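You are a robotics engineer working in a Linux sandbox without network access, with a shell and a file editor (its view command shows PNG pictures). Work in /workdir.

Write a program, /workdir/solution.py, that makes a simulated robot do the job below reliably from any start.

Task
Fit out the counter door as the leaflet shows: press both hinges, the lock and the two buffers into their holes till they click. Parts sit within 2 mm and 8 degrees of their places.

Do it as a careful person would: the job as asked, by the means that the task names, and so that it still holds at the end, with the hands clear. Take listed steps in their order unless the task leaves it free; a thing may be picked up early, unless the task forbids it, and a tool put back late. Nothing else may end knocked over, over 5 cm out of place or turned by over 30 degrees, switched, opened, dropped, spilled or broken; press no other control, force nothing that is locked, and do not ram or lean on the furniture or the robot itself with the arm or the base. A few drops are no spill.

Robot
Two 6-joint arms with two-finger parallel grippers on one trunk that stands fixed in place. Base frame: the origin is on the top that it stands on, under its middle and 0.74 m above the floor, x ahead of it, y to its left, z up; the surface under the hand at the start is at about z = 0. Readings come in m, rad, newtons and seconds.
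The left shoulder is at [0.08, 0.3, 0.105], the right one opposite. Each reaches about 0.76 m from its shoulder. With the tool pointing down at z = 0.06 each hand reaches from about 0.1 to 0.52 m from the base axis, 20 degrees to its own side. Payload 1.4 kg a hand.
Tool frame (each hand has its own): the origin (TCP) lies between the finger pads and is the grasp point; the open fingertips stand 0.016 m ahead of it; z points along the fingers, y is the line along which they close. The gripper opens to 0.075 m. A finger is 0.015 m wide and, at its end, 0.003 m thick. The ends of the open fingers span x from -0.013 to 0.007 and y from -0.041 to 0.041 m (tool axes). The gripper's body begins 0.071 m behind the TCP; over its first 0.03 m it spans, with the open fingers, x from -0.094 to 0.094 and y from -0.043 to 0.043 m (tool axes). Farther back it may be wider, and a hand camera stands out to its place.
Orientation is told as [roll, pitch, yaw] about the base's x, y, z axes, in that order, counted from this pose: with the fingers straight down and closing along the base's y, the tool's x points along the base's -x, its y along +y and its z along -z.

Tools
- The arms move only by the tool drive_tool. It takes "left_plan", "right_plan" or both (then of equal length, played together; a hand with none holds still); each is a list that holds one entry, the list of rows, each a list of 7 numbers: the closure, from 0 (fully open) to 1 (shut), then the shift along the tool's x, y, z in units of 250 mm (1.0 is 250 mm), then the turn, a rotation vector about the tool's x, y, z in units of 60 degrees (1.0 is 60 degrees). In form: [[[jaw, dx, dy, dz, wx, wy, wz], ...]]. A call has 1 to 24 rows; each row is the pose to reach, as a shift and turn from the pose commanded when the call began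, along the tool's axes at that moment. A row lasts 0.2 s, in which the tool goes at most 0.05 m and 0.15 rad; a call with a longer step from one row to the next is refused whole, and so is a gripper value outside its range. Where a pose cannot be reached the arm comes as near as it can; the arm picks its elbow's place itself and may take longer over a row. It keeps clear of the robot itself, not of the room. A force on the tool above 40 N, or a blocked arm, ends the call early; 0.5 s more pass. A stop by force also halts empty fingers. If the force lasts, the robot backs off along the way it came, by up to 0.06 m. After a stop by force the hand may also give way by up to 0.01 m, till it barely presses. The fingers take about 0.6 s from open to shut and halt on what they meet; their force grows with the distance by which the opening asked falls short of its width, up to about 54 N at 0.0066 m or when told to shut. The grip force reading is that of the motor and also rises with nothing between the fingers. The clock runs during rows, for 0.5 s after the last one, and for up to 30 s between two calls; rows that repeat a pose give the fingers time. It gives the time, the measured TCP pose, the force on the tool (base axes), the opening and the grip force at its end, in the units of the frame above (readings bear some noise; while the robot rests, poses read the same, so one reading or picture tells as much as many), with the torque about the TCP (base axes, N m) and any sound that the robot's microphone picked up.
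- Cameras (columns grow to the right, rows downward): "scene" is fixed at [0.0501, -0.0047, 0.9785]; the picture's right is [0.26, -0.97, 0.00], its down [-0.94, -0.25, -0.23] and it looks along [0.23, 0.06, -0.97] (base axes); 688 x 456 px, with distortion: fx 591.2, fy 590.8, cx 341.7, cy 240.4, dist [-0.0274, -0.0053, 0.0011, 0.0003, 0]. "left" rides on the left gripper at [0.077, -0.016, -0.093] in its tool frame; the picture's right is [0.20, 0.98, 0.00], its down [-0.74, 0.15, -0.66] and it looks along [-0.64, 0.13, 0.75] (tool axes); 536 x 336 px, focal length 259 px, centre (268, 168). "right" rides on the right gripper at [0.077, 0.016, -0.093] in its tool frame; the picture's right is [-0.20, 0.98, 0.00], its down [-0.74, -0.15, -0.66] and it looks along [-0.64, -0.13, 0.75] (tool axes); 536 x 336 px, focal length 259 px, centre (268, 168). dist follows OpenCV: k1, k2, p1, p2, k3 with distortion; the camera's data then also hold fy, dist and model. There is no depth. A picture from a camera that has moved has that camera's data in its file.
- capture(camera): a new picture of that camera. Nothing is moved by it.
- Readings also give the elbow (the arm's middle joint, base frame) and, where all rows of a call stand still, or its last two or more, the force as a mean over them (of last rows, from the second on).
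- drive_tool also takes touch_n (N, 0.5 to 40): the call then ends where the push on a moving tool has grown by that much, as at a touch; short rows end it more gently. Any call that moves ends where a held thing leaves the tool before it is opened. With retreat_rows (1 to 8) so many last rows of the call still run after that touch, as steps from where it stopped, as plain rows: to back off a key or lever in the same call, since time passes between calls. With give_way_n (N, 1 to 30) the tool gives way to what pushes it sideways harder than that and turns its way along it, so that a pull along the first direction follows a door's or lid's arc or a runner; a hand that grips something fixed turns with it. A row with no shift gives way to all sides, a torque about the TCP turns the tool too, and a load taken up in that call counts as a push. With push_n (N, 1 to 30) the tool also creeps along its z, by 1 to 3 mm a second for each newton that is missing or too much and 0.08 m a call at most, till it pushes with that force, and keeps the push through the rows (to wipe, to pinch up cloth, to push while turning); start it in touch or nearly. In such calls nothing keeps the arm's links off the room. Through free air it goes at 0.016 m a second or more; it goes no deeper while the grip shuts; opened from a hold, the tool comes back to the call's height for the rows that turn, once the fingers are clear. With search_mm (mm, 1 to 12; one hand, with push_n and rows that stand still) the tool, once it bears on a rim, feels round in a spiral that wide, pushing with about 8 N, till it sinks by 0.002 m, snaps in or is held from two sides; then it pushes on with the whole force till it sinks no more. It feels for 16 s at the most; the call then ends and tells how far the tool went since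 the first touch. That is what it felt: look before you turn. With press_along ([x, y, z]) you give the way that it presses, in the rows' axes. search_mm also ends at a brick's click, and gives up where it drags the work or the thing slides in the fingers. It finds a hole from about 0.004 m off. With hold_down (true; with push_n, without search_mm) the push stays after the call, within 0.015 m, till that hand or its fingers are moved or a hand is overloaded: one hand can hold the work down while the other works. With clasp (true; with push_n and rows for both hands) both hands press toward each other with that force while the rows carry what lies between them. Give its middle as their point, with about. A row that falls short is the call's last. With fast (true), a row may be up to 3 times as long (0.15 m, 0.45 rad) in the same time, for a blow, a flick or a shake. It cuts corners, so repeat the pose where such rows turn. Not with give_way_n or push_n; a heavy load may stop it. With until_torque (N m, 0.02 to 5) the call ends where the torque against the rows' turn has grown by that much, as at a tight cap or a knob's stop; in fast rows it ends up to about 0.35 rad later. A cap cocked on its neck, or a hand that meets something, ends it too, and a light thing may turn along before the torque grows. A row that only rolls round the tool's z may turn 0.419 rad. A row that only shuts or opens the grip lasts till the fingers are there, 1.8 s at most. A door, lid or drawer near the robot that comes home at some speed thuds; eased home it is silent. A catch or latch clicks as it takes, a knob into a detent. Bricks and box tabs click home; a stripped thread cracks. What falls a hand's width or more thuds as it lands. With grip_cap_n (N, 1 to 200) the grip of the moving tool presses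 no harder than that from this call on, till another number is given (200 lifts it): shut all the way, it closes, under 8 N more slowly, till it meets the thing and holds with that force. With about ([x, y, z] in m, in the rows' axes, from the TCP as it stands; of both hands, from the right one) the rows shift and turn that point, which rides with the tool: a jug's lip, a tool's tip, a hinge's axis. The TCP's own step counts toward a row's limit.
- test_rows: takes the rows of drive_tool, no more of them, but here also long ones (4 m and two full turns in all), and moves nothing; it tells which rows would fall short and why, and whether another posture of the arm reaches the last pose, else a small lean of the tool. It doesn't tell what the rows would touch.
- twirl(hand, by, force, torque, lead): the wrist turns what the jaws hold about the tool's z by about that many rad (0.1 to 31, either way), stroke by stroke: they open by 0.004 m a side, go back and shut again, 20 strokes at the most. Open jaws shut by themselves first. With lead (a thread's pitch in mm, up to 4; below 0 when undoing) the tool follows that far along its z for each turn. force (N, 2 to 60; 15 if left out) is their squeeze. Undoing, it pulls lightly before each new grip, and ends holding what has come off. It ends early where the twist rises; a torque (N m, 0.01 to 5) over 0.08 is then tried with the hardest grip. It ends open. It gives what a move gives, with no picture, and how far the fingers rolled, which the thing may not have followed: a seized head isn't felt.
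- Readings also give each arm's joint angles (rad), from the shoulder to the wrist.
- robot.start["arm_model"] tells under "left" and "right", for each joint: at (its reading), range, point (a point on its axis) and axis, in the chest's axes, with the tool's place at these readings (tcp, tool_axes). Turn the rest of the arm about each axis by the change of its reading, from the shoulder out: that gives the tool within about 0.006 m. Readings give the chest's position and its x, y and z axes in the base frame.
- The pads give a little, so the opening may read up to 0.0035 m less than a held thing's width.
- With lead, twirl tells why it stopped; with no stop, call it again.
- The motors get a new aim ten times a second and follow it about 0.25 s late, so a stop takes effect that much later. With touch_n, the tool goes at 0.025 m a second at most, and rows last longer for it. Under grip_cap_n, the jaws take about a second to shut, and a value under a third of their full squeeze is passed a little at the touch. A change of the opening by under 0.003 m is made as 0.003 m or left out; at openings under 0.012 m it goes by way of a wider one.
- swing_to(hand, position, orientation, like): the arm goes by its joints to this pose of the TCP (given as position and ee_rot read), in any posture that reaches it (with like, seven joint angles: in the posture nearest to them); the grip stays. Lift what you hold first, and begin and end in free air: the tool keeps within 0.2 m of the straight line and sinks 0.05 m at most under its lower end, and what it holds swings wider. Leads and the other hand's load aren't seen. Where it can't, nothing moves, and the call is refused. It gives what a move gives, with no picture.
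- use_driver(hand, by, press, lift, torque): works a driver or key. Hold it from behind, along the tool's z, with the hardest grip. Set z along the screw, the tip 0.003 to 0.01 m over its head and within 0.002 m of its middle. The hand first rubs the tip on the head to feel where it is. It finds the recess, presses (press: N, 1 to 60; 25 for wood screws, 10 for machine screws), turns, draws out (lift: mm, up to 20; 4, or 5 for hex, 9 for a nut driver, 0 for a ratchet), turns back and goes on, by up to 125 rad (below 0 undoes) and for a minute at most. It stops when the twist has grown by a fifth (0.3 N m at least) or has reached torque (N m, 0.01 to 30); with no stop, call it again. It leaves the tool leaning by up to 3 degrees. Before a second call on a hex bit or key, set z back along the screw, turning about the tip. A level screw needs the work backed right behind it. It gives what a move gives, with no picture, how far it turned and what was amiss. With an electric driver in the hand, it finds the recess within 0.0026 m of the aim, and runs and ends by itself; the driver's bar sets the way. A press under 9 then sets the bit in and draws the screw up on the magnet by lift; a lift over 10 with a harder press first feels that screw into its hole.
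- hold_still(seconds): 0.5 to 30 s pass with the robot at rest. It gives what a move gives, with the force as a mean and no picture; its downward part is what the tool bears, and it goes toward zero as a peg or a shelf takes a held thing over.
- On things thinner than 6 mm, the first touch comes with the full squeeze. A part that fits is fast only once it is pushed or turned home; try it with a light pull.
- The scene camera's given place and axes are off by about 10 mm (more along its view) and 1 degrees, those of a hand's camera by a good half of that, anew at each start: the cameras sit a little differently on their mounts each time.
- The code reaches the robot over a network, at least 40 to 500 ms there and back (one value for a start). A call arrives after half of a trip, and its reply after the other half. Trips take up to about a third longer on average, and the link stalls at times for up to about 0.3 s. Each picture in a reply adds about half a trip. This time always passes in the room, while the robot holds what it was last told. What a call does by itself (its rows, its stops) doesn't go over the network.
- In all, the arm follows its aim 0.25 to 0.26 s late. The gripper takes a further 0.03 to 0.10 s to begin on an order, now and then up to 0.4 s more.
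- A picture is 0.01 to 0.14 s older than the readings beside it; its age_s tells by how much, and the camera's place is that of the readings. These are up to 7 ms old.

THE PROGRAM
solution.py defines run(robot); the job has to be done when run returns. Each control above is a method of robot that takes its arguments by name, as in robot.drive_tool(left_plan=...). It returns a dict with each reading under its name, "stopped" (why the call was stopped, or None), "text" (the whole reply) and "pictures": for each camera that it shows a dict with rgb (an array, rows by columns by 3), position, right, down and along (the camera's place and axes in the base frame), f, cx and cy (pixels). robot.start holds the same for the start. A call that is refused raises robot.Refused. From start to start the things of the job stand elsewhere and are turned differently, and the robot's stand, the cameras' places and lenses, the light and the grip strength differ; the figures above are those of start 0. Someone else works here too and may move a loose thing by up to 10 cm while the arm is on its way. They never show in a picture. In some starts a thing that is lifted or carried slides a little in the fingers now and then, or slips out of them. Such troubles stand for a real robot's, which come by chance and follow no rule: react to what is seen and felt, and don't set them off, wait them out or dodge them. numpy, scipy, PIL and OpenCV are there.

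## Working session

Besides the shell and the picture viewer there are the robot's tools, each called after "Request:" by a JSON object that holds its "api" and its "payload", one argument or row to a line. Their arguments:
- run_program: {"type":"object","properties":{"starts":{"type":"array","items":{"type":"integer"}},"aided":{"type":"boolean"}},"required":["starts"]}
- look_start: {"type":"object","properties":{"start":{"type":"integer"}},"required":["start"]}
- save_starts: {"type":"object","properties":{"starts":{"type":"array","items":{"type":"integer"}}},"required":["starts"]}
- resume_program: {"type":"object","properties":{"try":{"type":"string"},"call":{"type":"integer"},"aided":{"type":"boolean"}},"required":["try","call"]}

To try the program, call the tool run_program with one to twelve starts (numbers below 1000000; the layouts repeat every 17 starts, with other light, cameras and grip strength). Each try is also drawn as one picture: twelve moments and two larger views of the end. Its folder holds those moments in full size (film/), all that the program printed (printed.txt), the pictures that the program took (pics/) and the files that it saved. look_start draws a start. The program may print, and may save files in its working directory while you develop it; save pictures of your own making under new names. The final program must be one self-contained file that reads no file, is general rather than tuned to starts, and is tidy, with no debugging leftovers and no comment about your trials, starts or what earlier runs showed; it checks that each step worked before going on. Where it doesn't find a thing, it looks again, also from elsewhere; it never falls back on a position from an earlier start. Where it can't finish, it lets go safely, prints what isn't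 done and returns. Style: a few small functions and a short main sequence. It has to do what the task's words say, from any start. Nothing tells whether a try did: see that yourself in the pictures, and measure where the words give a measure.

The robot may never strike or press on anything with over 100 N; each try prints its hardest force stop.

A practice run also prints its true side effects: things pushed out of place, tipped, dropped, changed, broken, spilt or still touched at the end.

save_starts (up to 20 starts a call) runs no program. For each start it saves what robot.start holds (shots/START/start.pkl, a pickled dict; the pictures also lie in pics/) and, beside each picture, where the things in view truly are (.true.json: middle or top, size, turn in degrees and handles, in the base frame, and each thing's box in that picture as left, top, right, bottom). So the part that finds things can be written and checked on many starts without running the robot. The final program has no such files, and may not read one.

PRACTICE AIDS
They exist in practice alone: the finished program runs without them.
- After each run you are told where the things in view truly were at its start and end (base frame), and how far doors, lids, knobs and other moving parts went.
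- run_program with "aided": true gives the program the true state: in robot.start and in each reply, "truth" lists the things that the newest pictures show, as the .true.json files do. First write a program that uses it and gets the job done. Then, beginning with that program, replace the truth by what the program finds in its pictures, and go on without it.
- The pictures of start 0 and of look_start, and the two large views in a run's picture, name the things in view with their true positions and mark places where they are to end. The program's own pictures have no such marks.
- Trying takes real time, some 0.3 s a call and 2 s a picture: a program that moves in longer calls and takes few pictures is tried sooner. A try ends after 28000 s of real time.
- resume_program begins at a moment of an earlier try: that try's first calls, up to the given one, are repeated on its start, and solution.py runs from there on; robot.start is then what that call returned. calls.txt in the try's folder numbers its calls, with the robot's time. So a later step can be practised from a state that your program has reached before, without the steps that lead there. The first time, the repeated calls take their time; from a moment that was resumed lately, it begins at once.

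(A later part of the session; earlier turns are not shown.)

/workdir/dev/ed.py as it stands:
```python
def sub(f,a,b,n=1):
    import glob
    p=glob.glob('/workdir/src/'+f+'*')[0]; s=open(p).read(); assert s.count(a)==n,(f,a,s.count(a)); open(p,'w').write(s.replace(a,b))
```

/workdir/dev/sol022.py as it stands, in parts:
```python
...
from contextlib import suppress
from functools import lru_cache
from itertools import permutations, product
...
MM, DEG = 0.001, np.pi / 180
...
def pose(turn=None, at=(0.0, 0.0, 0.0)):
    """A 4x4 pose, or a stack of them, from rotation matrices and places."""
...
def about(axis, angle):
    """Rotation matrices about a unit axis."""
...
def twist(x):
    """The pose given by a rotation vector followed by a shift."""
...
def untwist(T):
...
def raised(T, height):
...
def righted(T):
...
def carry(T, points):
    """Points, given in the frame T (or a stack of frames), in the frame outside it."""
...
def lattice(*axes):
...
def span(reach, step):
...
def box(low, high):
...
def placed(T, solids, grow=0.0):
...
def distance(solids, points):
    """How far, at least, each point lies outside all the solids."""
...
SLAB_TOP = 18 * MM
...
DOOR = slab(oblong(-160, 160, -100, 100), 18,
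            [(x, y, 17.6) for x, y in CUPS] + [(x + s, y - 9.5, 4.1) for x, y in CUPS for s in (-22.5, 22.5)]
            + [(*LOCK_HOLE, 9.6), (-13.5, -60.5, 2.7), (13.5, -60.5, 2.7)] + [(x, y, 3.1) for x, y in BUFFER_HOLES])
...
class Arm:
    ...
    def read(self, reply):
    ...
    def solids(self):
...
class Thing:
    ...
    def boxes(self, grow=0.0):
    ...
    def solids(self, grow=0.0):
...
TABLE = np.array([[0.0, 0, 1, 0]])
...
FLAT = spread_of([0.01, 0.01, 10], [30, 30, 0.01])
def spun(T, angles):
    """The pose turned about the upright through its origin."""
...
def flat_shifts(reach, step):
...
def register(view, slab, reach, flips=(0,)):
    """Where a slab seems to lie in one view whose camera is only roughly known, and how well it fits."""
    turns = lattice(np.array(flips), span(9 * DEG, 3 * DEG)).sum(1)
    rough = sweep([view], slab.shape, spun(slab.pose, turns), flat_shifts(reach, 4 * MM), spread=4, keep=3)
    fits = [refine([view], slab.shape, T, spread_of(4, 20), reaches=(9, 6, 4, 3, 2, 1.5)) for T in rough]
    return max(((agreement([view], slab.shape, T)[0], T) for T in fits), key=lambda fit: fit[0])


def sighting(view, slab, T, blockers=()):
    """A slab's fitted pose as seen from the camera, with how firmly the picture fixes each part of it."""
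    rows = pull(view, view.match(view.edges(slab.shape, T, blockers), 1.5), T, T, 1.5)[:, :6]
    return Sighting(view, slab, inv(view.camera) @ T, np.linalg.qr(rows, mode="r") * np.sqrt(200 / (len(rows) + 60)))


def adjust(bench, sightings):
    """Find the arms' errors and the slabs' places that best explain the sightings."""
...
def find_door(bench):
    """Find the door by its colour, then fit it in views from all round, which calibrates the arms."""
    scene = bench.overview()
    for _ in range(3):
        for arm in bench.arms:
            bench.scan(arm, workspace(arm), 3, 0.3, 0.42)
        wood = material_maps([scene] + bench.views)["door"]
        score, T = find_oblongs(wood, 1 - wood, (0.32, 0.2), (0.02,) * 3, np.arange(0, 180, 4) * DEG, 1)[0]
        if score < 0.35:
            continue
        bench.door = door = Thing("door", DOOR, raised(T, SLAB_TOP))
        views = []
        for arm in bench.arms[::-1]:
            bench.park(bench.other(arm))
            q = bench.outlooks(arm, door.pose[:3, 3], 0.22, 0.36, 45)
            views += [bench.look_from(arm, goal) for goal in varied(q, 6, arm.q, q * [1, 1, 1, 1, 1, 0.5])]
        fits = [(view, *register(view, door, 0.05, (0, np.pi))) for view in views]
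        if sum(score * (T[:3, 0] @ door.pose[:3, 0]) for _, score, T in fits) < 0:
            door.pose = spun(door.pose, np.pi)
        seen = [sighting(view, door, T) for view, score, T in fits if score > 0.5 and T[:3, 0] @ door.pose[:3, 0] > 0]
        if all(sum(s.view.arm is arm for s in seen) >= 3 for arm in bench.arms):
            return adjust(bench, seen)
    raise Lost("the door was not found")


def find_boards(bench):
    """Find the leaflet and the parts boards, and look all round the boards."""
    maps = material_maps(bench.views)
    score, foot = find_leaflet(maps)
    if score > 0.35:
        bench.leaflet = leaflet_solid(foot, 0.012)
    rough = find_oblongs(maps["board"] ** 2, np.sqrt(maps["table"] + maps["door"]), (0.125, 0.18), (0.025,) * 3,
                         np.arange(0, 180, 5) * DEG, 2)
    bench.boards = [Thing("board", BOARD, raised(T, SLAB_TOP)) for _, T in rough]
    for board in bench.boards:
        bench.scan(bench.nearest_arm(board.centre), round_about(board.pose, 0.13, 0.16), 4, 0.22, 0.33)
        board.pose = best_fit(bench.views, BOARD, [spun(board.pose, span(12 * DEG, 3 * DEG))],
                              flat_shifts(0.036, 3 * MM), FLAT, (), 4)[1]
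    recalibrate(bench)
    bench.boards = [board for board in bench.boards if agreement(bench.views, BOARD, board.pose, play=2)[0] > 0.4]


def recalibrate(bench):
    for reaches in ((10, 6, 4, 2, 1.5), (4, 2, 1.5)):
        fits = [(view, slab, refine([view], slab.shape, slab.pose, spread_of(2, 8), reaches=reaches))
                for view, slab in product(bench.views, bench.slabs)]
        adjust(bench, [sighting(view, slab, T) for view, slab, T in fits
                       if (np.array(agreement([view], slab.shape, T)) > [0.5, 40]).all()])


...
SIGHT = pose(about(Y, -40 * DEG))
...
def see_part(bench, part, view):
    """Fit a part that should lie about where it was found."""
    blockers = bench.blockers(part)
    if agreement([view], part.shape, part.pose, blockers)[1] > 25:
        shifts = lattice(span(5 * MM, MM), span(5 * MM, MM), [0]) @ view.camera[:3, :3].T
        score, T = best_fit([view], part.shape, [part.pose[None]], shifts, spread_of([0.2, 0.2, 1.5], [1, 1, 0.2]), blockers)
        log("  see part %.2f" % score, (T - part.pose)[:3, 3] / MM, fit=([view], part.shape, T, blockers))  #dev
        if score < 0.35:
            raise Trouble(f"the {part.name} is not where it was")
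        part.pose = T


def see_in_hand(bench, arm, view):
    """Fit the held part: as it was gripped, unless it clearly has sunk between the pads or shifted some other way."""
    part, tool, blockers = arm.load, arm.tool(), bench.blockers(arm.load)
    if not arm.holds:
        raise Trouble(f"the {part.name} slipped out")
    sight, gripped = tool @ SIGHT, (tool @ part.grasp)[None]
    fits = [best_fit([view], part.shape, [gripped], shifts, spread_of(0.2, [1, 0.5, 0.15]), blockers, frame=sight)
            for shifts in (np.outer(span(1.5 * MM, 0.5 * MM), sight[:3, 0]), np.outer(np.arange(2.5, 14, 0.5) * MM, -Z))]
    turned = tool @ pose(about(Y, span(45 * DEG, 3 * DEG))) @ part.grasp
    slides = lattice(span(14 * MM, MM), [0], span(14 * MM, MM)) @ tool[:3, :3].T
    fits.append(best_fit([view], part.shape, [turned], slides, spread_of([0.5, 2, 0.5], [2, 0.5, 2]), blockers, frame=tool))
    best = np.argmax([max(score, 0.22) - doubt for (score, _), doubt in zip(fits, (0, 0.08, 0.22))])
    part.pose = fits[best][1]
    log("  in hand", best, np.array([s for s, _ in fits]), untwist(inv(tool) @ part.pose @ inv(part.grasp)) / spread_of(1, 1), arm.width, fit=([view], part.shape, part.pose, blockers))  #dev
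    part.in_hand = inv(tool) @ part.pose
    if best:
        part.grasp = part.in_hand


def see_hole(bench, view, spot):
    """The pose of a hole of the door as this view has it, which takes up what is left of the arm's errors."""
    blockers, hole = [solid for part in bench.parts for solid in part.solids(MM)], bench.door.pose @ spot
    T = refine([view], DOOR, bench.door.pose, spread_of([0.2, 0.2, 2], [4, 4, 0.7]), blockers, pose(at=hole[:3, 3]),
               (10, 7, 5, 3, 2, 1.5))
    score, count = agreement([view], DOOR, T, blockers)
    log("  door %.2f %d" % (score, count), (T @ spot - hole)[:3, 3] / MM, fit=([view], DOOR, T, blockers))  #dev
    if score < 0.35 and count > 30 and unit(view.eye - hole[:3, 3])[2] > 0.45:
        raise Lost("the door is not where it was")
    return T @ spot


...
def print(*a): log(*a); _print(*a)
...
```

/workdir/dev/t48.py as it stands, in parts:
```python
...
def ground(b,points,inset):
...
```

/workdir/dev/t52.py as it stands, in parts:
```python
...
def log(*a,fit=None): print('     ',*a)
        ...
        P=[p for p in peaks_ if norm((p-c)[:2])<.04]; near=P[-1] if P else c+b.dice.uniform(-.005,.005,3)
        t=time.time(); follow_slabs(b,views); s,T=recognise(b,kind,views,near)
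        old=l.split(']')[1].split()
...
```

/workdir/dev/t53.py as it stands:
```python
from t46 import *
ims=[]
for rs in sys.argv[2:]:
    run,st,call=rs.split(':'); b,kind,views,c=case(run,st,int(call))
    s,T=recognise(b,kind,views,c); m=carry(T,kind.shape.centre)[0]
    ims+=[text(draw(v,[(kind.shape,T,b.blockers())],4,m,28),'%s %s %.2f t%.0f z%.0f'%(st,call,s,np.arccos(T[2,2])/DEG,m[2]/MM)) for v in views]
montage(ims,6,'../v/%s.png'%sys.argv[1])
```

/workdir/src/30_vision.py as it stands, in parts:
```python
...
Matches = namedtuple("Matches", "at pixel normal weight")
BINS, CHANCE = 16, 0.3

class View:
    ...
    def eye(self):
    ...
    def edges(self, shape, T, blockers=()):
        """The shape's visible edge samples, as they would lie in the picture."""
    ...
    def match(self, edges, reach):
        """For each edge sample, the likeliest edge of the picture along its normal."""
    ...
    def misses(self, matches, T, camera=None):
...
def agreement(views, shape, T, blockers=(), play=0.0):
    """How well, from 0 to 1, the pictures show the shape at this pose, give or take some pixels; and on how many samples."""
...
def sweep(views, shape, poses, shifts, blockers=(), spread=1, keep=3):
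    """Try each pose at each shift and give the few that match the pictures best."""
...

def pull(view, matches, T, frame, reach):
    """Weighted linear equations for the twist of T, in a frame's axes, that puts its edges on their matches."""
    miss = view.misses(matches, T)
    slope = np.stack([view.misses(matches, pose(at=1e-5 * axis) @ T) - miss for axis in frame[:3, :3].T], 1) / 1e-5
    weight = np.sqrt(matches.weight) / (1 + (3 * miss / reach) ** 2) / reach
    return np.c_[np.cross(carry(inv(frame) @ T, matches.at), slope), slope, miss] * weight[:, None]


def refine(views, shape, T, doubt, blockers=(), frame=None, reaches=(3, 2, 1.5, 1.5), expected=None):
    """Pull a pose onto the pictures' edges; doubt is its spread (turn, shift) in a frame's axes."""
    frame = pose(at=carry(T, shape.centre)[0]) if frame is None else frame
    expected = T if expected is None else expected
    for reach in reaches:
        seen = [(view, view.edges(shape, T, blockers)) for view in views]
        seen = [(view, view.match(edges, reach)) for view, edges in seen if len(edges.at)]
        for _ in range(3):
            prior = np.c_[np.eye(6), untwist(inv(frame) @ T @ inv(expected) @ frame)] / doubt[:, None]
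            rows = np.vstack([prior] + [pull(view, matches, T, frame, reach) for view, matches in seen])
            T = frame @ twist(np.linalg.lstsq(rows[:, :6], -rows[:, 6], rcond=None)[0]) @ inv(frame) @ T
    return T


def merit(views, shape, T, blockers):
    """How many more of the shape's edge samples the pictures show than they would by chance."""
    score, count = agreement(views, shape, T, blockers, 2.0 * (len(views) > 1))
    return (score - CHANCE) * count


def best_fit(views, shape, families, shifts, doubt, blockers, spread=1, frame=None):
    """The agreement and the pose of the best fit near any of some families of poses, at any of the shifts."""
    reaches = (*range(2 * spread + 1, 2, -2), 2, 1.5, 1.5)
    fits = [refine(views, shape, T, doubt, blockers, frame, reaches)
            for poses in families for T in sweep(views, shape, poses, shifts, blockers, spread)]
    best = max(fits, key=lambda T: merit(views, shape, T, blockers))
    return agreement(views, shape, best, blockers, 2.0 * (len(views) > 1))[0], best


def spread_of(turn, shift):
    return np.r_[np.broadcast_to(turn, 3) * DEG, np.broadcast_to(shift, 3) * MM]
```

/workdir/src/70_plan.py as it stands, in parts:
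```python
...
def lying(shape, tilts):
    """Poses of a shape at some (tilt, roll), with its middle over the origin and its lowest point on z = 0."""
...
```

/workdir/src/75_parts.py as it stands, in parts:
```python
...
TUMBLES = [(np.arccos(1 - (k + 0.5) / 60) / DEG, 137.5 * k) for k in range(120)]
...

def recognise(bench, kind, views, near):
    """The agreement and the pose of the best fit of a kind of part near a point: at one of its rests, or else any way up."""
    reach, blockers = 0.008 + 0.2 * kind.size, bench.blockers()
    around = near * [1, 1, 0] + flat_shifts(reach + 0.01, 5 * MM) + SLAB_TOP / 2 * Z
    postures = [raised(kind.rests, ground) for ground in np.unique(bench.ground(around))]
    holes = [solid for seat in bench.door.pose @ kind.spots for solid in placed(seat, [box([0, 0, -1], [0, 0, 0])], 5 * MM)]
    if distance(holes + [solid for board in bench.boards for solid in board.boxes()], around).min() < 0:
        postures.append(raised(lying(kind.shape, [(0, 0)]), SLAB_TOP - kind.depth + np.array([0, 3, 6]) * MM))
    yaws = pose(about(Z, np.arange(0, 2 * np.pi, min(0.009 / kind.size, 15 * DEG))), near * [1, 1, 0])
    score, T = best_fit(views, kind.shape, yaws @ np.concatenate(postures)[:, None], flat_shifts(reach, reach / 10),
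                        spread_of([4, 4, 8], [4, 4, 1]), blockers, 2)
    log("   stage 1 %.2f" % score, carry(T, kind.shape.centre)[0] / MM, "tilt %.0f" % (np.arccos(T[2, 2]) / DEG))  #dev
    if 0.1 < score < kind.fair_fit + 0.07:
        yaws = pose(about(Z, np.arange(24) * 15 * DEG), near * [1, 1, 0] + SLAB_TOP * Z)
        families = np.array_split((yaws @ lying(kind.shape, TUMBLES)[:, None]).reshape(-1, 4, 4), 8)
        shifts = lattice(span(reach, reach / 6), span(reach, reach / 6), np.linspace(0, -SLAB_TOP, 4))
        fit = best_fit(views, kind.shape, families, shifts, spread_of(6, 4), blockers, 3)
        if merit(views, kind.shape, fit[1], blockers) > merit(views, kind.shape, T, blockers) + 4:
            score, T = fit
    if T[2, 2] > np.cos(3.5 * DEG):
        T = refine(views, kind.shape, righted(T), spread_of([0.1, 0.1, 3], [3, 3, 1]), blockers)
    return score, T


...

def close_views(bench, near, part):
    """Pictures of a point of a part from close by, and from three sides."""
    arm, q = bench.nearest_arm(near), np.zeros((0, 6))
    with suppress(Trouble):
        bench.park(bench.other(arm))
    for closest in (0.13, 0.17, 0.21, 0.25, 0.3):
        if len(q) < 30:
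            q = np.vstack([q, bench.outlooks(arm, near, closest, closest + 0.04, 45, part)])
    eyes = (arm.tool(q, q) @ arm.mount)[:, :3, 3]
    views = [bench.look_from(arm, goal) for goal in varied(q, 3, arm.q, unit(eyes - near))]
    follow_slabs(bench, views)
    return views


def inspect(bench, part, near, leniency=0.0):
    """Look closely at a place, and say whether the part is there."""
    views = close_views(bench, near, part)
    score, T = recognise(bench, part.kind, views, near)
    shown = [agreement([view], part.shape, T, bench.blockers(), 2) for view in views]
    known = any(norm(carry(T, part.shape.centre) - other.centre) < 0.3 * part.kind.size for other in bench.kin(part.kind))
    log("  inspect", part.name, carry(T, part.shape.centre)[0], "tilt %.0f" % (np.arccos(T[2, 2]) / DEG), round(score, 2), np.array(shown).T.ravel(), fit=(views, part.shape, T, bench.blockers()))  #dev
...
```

View /workdir/v/m.png

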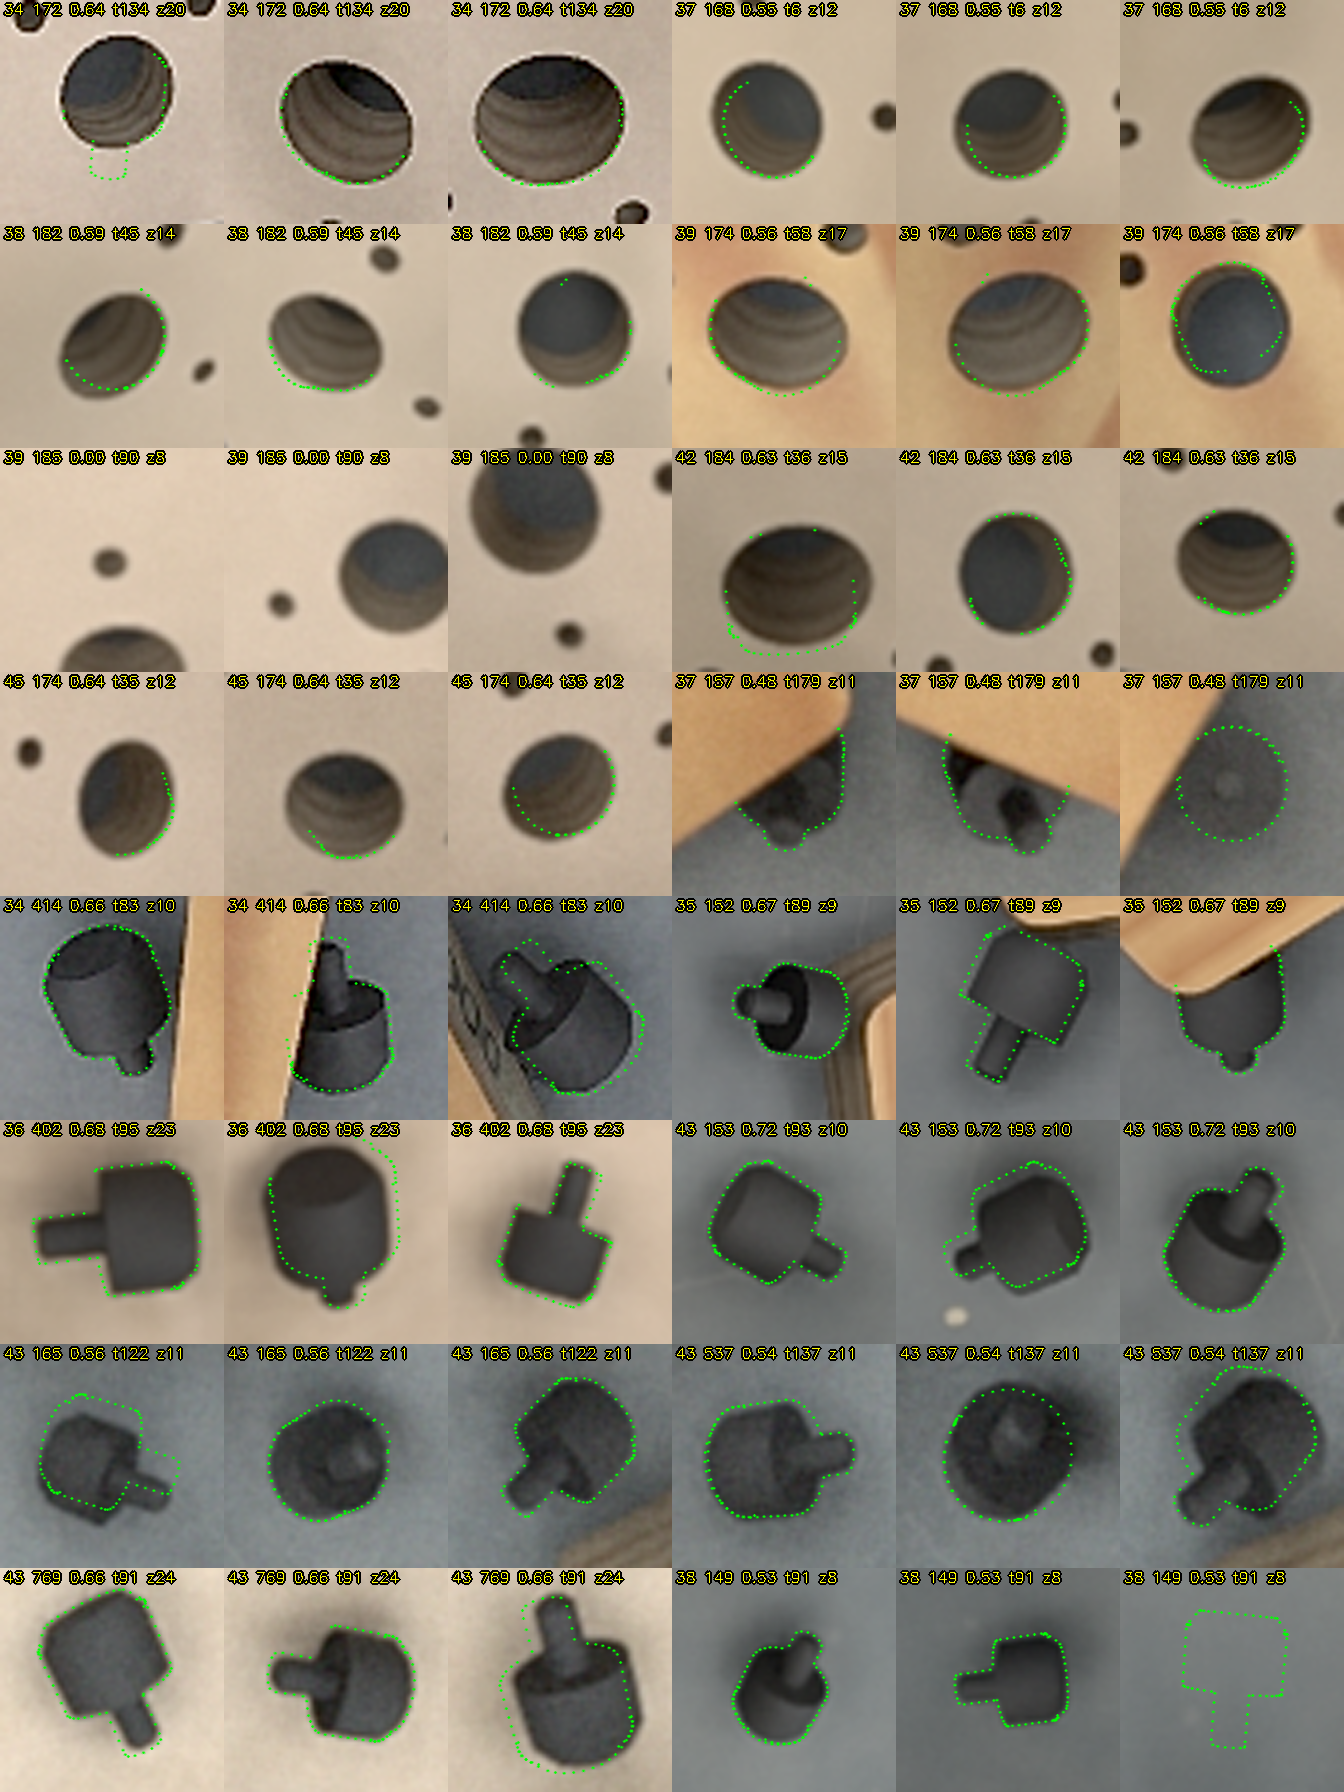

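```bash
cd /workdir/dev; grep -n "expected" ../src/*.py | cut -c1-140; python - <<'E'
from ed import sub
s=open('/workdir/src/30_vision.py').read()
a=s.index('def pull('); b=s.index('def spread_of')
s=s[:a]+'''def pull(view, matches, T, frame, reach):
    """Weighted linear equations for the twist of T, in a frame's axes, and the shift of the picture that put edges on matches."""
    miss = view.misses(matches, T)
    slope = np.stack([view.misses(matches, pose(at=1e-5 * axis) @ T) - miss for axis in frame[:3, :3].T], 1) / 1e-5
    weight = np.sqrt(matches.weight) / (1 + (3 * miss / reach) ** 2) / reach
    return np.c_[np.cross(carry(inv(frame) @ T, matches.at), slope), slope, matches.normal, miss] * weight[:, None]


def refine(views, shape, start, doubt, blockers=(), frame=None, reaches=(3, 2, 1.5, 1.5)):
    """Pull a pose onto the pictures' edges; doubt is its spread (turn, shift) in a frame's axes.

    Several views never quite agree, so each of them may shift by a few pixels.
    """
    frame = pose(at=carry(start, shape.centre)[0]) if frame is None else frame
    spreads = np.r_[doubt, np.full(2 * len(views), 2.5 if len(views) > 1 else 1e-3)]
    T, middles, views = start, np.array([view.middle for view in views]), [copy(view) for view in views]
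    shifts = np.zeros_like(middles)
    for reach in reaches:
        seen = [(k, view.edges(shape, T, blockers)) for k, view in enumerate(views)]
        seen = [(k, views[k].match(edges, reach)) for k, edges in seen if len(edges.at)]
        for _ in range(3):
            strayed = np.r_[untwist(inv(frame) @ T @ inv(start) @ frame), shifts.ravel()]
            rows = [np.c_[np.eye(len(spreads)), strayed] / spreads[:, None]]
            for k, matches in seen:
                own = pull(views[k], matches, T, frame, reach)
                rows.append(np.c_[own[:, :6], np.kron(np.eye(len(views))[k], own[:, 6:8]), own[:, 8]])
            rows = np.vstack(rows)
            step = np.linalg.lstsq(rows[:, :-1], -rows[:, -1], rcond=None)[0]
            T, shifts = frame @ twist(step[:6]) @ inv(frame) @ T, shifts + step[6:].reshape(-1, 2)
            for view, middle in zip(views, middles + shifts):
                view.middle = middle
    return Fit(T, *agreement(views, shape, T, blockers))


def merit(fit):
    """How many more of a fit's edge samples the pictures show than they would by chance."""
    return (fit.score - CHANCE) * fit.count


def fits_near(views, shape, families, shifts, doubt, blockers, spread=1, frame=None):
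    """The likeliest few fits near each of some families of poses, at any of the shifts."""
    reaches = (*range(2 * spread + 1, 2, -2), 2, 1.5, 1.5)
    return [refine(views, shape, T, doubt, blockers, frame, reaches)
            for poses in families for T in sweep(views, shape, poses, shifts, blockers, spread)]


def best_fit(views, shape, poses, shifts, doubt, blockers, spread=1, frame=None):
    return max(fits_near(views, shape, [poses], shifts, doubt, blockers, spread, frame), key=merit)


'''+s[b:]
open('/workdir/src/30_vision.py','w').write(s)
sub('30','''BINS, CHANCE''','''Fit = namedtuple("Fit", "pose score count")
BINS, CHANCE''')
sub('10','from functools','from copy import copy\nfrom functools')
# callers
sub('60','''    fits = [refine([view], slab.shape, T, spread_of(4, 20), reaches=(9, 6, 4, 3, 2, 1.5)) for T in rough]
    return max(((agreement([view], slab.shape, T)[0], T) for T in fits), key=lambda fit: fit[0])
''','''    fits = [refine([view], slab.shape, T, spread_of(4, 20), reaches=(9, 6, 4, 3, 2, 1.5)) for T in rough]
    return max(fits, key=lambda fit: fit.score)
''')
sub('60','''def sighting(view, slab, T, blockers=()):''','def sighting(view, slab, T):')
sub('60','view.edges(slab.shape, T, blockers), 1.5)','view.edges(slab.shape, T), 1.5)')
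sub('65','''        if sum(score * (T[:3, 0] @ door.pose[:3, 0]) for _, score, T in fits) < 0:''','''        if sum(score * (T[:3, 0] @ door.pose[:3, 0]) for _, T, score, _ in fits) < 0:''')
sub('65','for view, score, T in fits if score > 0.5','for view, T, score, _ in fits if score > 0.5')
sub('65','''[spun(board.pose, span(12 * DEG, 3 * DEG))],
                              flat_shifts(0.036, 3 * MM), FLAT, (), 4)[1]''','''spun(board.pose, span(12 * DEG, 3 * DEG)),
                              flat_shifts(0.036, 3 * MM), FLAT, (), 4).pose''')
sub('65','''        adjust(bench, [sighting(view, slab, T) for view, slab, T in fits
                       if (np.array(agreement([view], slab.shape, T)) > [0.5, 40]).all()])''','''        adjust(bench, [sighting(view, slab, fit.pose) for view, slab, fit in fits if fit.score > 0.5 and fit.count > 40])''')
s=open('/workdir/src/75_parts.py').read()
a=s.index('def recognise('); b=s.index('def close_views')
s=s[:a]+'''def usual_fits(bench, kind, views, near, reach):
    """Fits of a part that lies on one of its flat sides or stands in a hole."""
    around = near * [1, 1, 0] + flat_shifts(reach + 0.01, 5 * MM) + SLAB_TOP / 2 * Z
    postures = [raised(kind.rests, ground) for ground in np.unique(bench.ground(around))]
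    holes = [solid for seat in bench.door.pose @ kind.spots for solid in placed(seat, [box([0, 0, -1], [0, 0, 0])], 5 * MM)]
    if distance(holes + [solid for board in bench.boards for solid in board.boxes()], around).min() < 0:
        postures.append(raised(lying(kind.shape, [(0, 0)]), SLAB_TOP - kind.depth + np.array([0, 3, 6]) * MM))
    yaws = pose(about(Z, np.arange(0, 2 * np.pi, min(0.009 / kind.size, 15 * DEG))), near * [1, 1, 0])
    return fits_near(views, kind.shape, yaws @ np.concatenate(postures)[:, None], flat_shifts(reach, reach / 10),
                     spread_of([4, 4, 8], [4, 4, 1]), bench.blockers(), 3)


def tumbled_fits(bench, kind, views, near, reach):
    """Fits of a part that lies any way up, as across an edge."""
    yaws = pose(about(Z, np.arange(24) * 15 * DEG), near * [1, 1, 0] + SLAB_TOP * Z)
    postures = lying(kind.shape, TUMBLES[::1 if len(kind.spins) == 1 else 4])
    shifts = lattice(span(reach, reach / 6), span(reach, reach / 6), np.linspace(0, -SLAB_TOP, 4))
    return fits_near(views, kind.shape, np.array_split((yaws @ postures[:, None]).reshape(-1, 4, 4), 10), shifts,
                     spread_of(8, 4), bench.blockers(), 3)


def recognise(bench, kind, views, near):
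    """The best fit of a kind of part near a point, of those whose body is not buried in something else."""
    best, body = Fit(np.eye(4), 0, np.inf), kind.shape.corners[kind.shape.corners[:, 2] >= 0]
    for find in (usual_fits, tumbled_fits):
        fits = [fit for fit in find(bench, kind, views, near, 0.008 + 0.2 * kind.size)
                if distance(bench.blockers() + [TABLE], carry(fit.pose, body)).min() > -4 * MM]
        best = max([best, *fits], key=lambda fit: merit(fit) + 4 * (fit is best))
        log("   stage %.2f" % best.score, carry(best.pose, kind.shape.centre)[0] / MM, "tilt %.0f" % (np.arccos(best.pose[2, 2]) / DEG))  #dev
        if not 0.1 < best.score < kind.fair_fit + 0.1:
            break
    if best.pose[2, 2] > np.cos(3.5 * DEG):
        best = best._replace(pose=refine(views, kind.shape, righted(best.pose), spread_of([0.1, 0.1, 3], [3, 3, 1]),
                                         bench.blockers(), reaches=(5, 3, 2, 1.5)).pose)
    return best


def follow_slabs(bench, views):
    """Follow the door or a board if these views show it clearly shifted, and with the door the parts in its holes."""
    blockers, door = [solid for part in bench.parts for solid in part.solids(MM)], bench.door.pose
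    for slab in bench.slabs:
        score, count = agreement(views, slab.shape, slab.pose, blockers, 2.5)
        if score < 0.35 and count > 100:
            fit = best_fit(views, slab.shape, spun(slab.pose, span(12 * DEG, 1.5 * DEG)), flat_shifts(0.03, 2 * MM),
                           FLAT, blockers, 2)
            log("  slab", slab.name, "%.2f %d %.2f" % (score, count, fit.score), untwist(inv(slab.pose) @ fit.pose) / spread_of(1, 1))  #dev
            slab.pose = fit.pose if fit.score > 0.5 and fit.count > 100 else slab.pose
    for part in bench.parts:
        if part.spot is not None:
            part.pose = bench.door.pose @ inv(door) @ part.pose


'''+s[b:]
open('/workdir/src/75_parts.py','w').write(s)
sub('75','    score, T = recognise(bench, part.kind, views, near)\n','    T, score, _ = recognise(bench, part.kind, views, near)\n')
sub('75','bench.blockers(), 2) for view in views]','bench.blockers(), 4) for view in views]')
sub('80','score, T = best_fit([view], part.shape, [part.pose[None]], shifts,','T, score, _ = best_fit([view], part.shape, [part.pose], shifts,')
sub('80','''    sight, gripped = tool @ SIGHT, (tool @ part.grasp)[None]''','''    sight, gripped = tool @ SIGHT, tool @ part.grasp''')
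sub('80','fits.append(best_fit([view], part.shape, [turned], slides','fits.append(best_fit([view], part.shape, turned, slides')
sub('80','''    best = np.argmax([max(score, 0.22) - doubt for (score, _), doubt in zip(fits, (0, 0.08, 0.22))])
    part.pose = fits[best][1]
''','''    best = np.argmax([max(fit.score, 0.22) - doubt for fit, doubt in zip(fits, (0, 0.08, 0.22))])
    part.pose = fits[best].pose
''')
sub('80','np.array([s for s, _ in fits])','np.array([f.score for f in fits])')
sub('80','''    T = refine([view], DOOR, bench.door.pose, spread_of([0.2, 0.2, 2], [4, 4, 0.7]), blockers, pose(at=hole[:3, 3]),
               (10, 7, 5, 3, 2, 1.5))
    score, count = agreement([view], DOOR, T, blockers)
''','''    T, score, count = refine([view], DOOR, bench.door.pose, spread_of([0.2, 0.2, 2], [4, 4, 0.7]), blockers,
                             pose(at=hole[:3, 3]), (10, 7, 5, 3, 2, 1.5))
''')
E
grep -n "refine(\|best_fit(\|register(\|recognise(" ../src/*.py | cut -c1-170
sed -i 's/s,T=recognise(b,kind,views,near)/T,s,cnt=recognise(b,kind,views,near)/; s/%((np.arccos(T\[2,2\])\/DEG,s))/XX/' t52.py; sed -i 's/s,T=recognise(b,kind,views,c)/T,s,_=recognise(b,kind,views,c)/' t53.py
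(python t53.py a 20:34:172 20:37:168 20:38:182 20:39:174 20:39:185 20:42:184 20:45:174 20:37:157 & python t53.py b 20:34:414 20:35:152 20:36:402 20:43:153 20:43:165 20:43:537 20:43:769 20:38:149; wait); python -c "
import cv2,numpy as np; cv2.imwrite('../v/m.png',cv2.resize(np.vstack([cv2.imread('../v/a.png'),cv2.imread('../v/b.png')]),None,fx=.75,fy=.75,interpolation=cv2.INTER_AREA))"
```

```text
../src/30_vision.py:133:def refine(views, shape, T, doubt, blockers=(), frame=None, reaches=(3, 2, 1.5, 1.5), expected=None):
../src/30_vision.py:136:    expected = T if expected is None else expected
../src/30_vision.py:141:            prior = np.c_[np.eye(6), untwist(inv(frame) @ T @ inv(expected) @ frame)] / doubt[:, None]
../src/30_vision.py:134:def refine(views, shape, start, doubt, blockers=(), frame=None, reaches=(3, 2, 1.5, 1.5)):
../src/30_vision.py:168:    return [refine(views, shape, T, doubt, blockers, frame, reaches)
../src/30_vision.py:172:def best_fit(views, shape, poses, shifts, doubt, blockers, spread=1, frame=None):
../src/60_survey.py:16:def register(view, slab, reach, flips=(0,)):
../src/60_survey.py:20:    fits = [refine([view], slab.shape, T, spread_of(4, 20), reaches=(9, 6, 4, 3, 2, 1.5)) for T in rough]
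../src/65_survey.py:25:        fits = [(view, *register(view, door, 0.05, (0, np.pi))) for view in views]
../src/65_survey.py:45:        board.pose = best_fit(bench.views, BOARD, spun(board.pose, span(12 * DEG, 3 * DEG)),
../src/65_survey.py:53:        fits = [(view, slab, refine([view], slab.shape, slab.pose, spread_of(2, 8), reaches=reaches))
../src/75_parts.py:54:def recognise(bench, kind, views, near):
../src/75_parts.py:65:        best = best._replace(pose=refine(views, kind.shape, righted(best.pose), spread_of([0.1, 0.1, 3], [3, 3, 1]),
../src/75_parts.py:76:            fit = best_fit(views, slab.shape, spun(slab.pose, span(12 * DEG, 1.5 * DEG)), flat_shifts(0.03, 2 * MM),
../src/75_parts.py:102:    T, score, _ = recognise(bench, part.kind, views, near)
../src/80_handle.py:48:        T, score, _ = best_fit([view], part.shape, [part.pose], shifts, spread_of([0.2, 0.2, 1.5], [1, 1, 0.2]), blockers)
../src/80_handle.py:61:    fits = [best_fit([view], part.shape, [gripped], shifts, spread_of(0.2, [1, 0.5, 0.15]), blockers, frame=sight)
../src/80_handle.py:65:    fits.append(best_fit([view], part.shape, turned, slides, spread_of([0.5, 2, 0.5], [2, 0.5, 2]), blockers, frame=tool))
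../src/80_handle.py:77:    T, score, count = refine([view], DOOR, bench.door.pose, spread_of([0.2, 0.2, 2], [4, 4, 0.7]), blockers,
```

View /workdir/v/m.png

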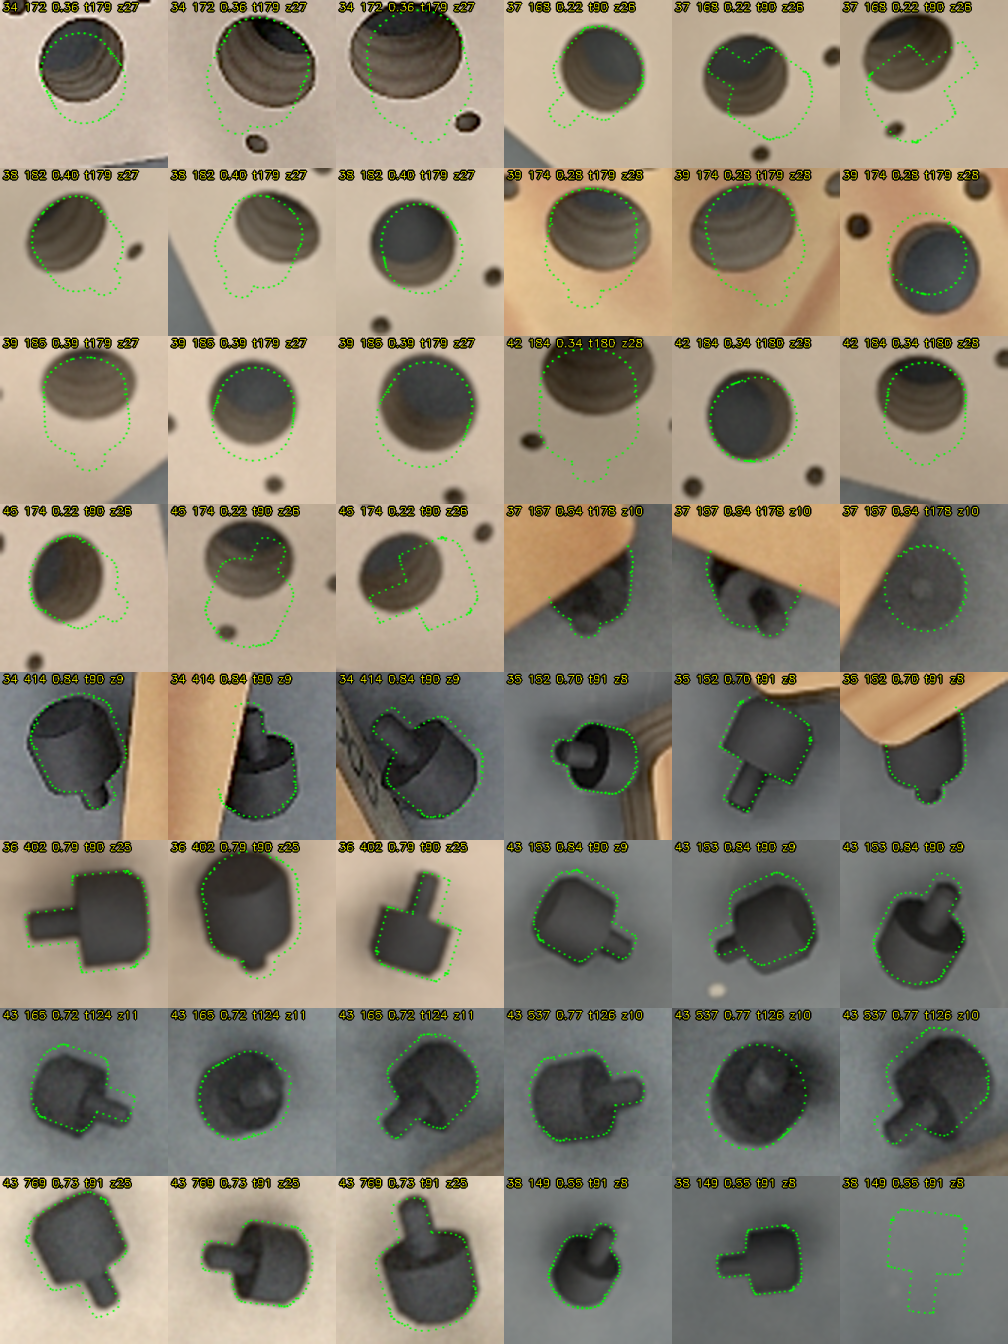

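```bash
cd /workdir/dev; (python t52.py 22:46 22:44 22:47 22:48 22:50 20:34 20:35 20:36 20:37 20:38 > /tmp/a.txt 2>&1 & python t52.py 22:63 22:54 22:55 20:39 20:40 20:41 20:42 20:43 20:45 20:49 > /tmp/b.txt 2>&1; wait); cat /tmp/a.txt /tmp/b.txt | wc -l
```

```text
Still running in the background as job /tmp/bash_jobs.1000/daeadbbf6b90 (pid 9760).
```

```bash
cat /tmp/bash_jobs.1000/daeadbbf6b90/rc; cat > /tmp/f.py <<'E'
import re,numpy as np
rows=[]
for l in open('/tmp/a.txt').readlines()+open('/tmp/b.txt').readlines():
    if 'slab' in l or 'Error' in l: print(l.rstrip())
    m=re.match(r'(\d+) (\d+) (\w+) near .* old t(\d+) ([\d.]+) new t(\d+) ([\d.]+) \[(.*)\] (\d+)s',l)
    if not m: continue
    d=np.array(m[8].split(),float); o,n=float(m[5]),float(m[7]); rows.append((m[3],o,n))
    if np.abs(d).max()>2.5 or abs(int(m[4])-int(m[6]))>5 or n<o-.03 or int(m[9])>14 or n<.55: print(l.rstrip())
for k in ('hinge','lock','buffer'):
    a=np.array([r[1:] for r in rows if r[0]==k]); print(k,len(a),np.median(a,0))
E
python /tmp/f.py
```

```text
0
46 122 hinge near [ 1. -7.] old t93 0.43 new t94 0.48 [ 1.  1. -2.] 80s
46 147 hinge near [ 1. -7.] old t92 0.43 new t94 0.46 [ 1.  1. -1.] 75s
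    t=time.time(); follow_slabs(b,views); T,s,cnt=recognise(b,kind,views,near)
ValueError: operands could not be broadcast together with shapes (0,) (0,2)
63 129 hinge near [1. 1.] old t91 0.59 new t92 0.66 [ 1.  0. -0.] 75s
39 164 buffer near [12.  4.] old t90 0.05 new t90 0.03 [-0. -0. -0.] 1s
39 174 buffer near [ 1. -2.] old t179 0.32 new t179 0.28 [-1.  1.  1.] 8s
39 185 buffer near [-7. -4.] old t40 0.5 new t180 0.30 [-4. -2. 19.] 7s
39 198 buffer near [ 0. -6.] old t90 0.12 new t91 0.15 [-0. -3. -2.] 8s
42 151 buffer near [  4. -11.] old t60 0.01 new t90 0.01 [ 0. -5.  1.] 1s
42 174 buffer near [-10. -13.] old t90 0.01 new t90 0.01 [  1. -23.  -0.] 1s
42 184 buffer near [-3.  2.] old t179 0.36 new t180 0.34 [ 0.  1. -0.] 12s
42 196 buffer near [-14.   4.] old t89 0.21 new t52 0.27 [-21.   6.   7.] 12s
43 153 buffer near [-2.  0.] old t40 0.59 new t90 0.84 [-0.  2.  1.] 1s
43 165 buffer near [-4.  1.] old t128 0.74 new t128 0.70 [-0.  0. -0.] 11s
43 549 buffer near [1. 4.] old t61 0.67 new t88 0.69 [-0. -0.  1.] 2s
43 659 buffer near [0. 5.] old t90 0.64 new t91 0.71 [-1.  0. -1.] 16s
43 710 buffer near [0. 5.] old t179 0.67 new t0 0.81 [-0. -0. -8.] 4s
43 769 buffer near [0. 5.] old t151 0.56 new t91 0.73 [ 1. -0. -5.] 1s
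45 141 buffer near [-15.   9.] old t60 0.1 new t90 0.08 [-2.  5.  1.] 1s
45 164 buffer near [-14.   6.] old t90 0.13 new t94 0.20 [0. 2. 6.] 12s
45 174 buffer near [3. 3.] old t40 0.65 new t179 0.24 [ 6.  3. 17.] 11s
45 390 buffer near [ -8. -11.] old t180 0.29 new t180 0.32 [ 1. -1. -0.] 8s
49 124 hinge near [15. -3.] old t91 0.43 new t90 0.49 [ 1. -2.  0.] 112s
49 146 hinge near [-29.  25.] old t91 0.47 new t89 0.41 [-2. -0.  2.] 89s
hinge 28 [0.615 0.665]
lock 10 [0.565 0.655]
buffer 67 [0.74 0.81]
```

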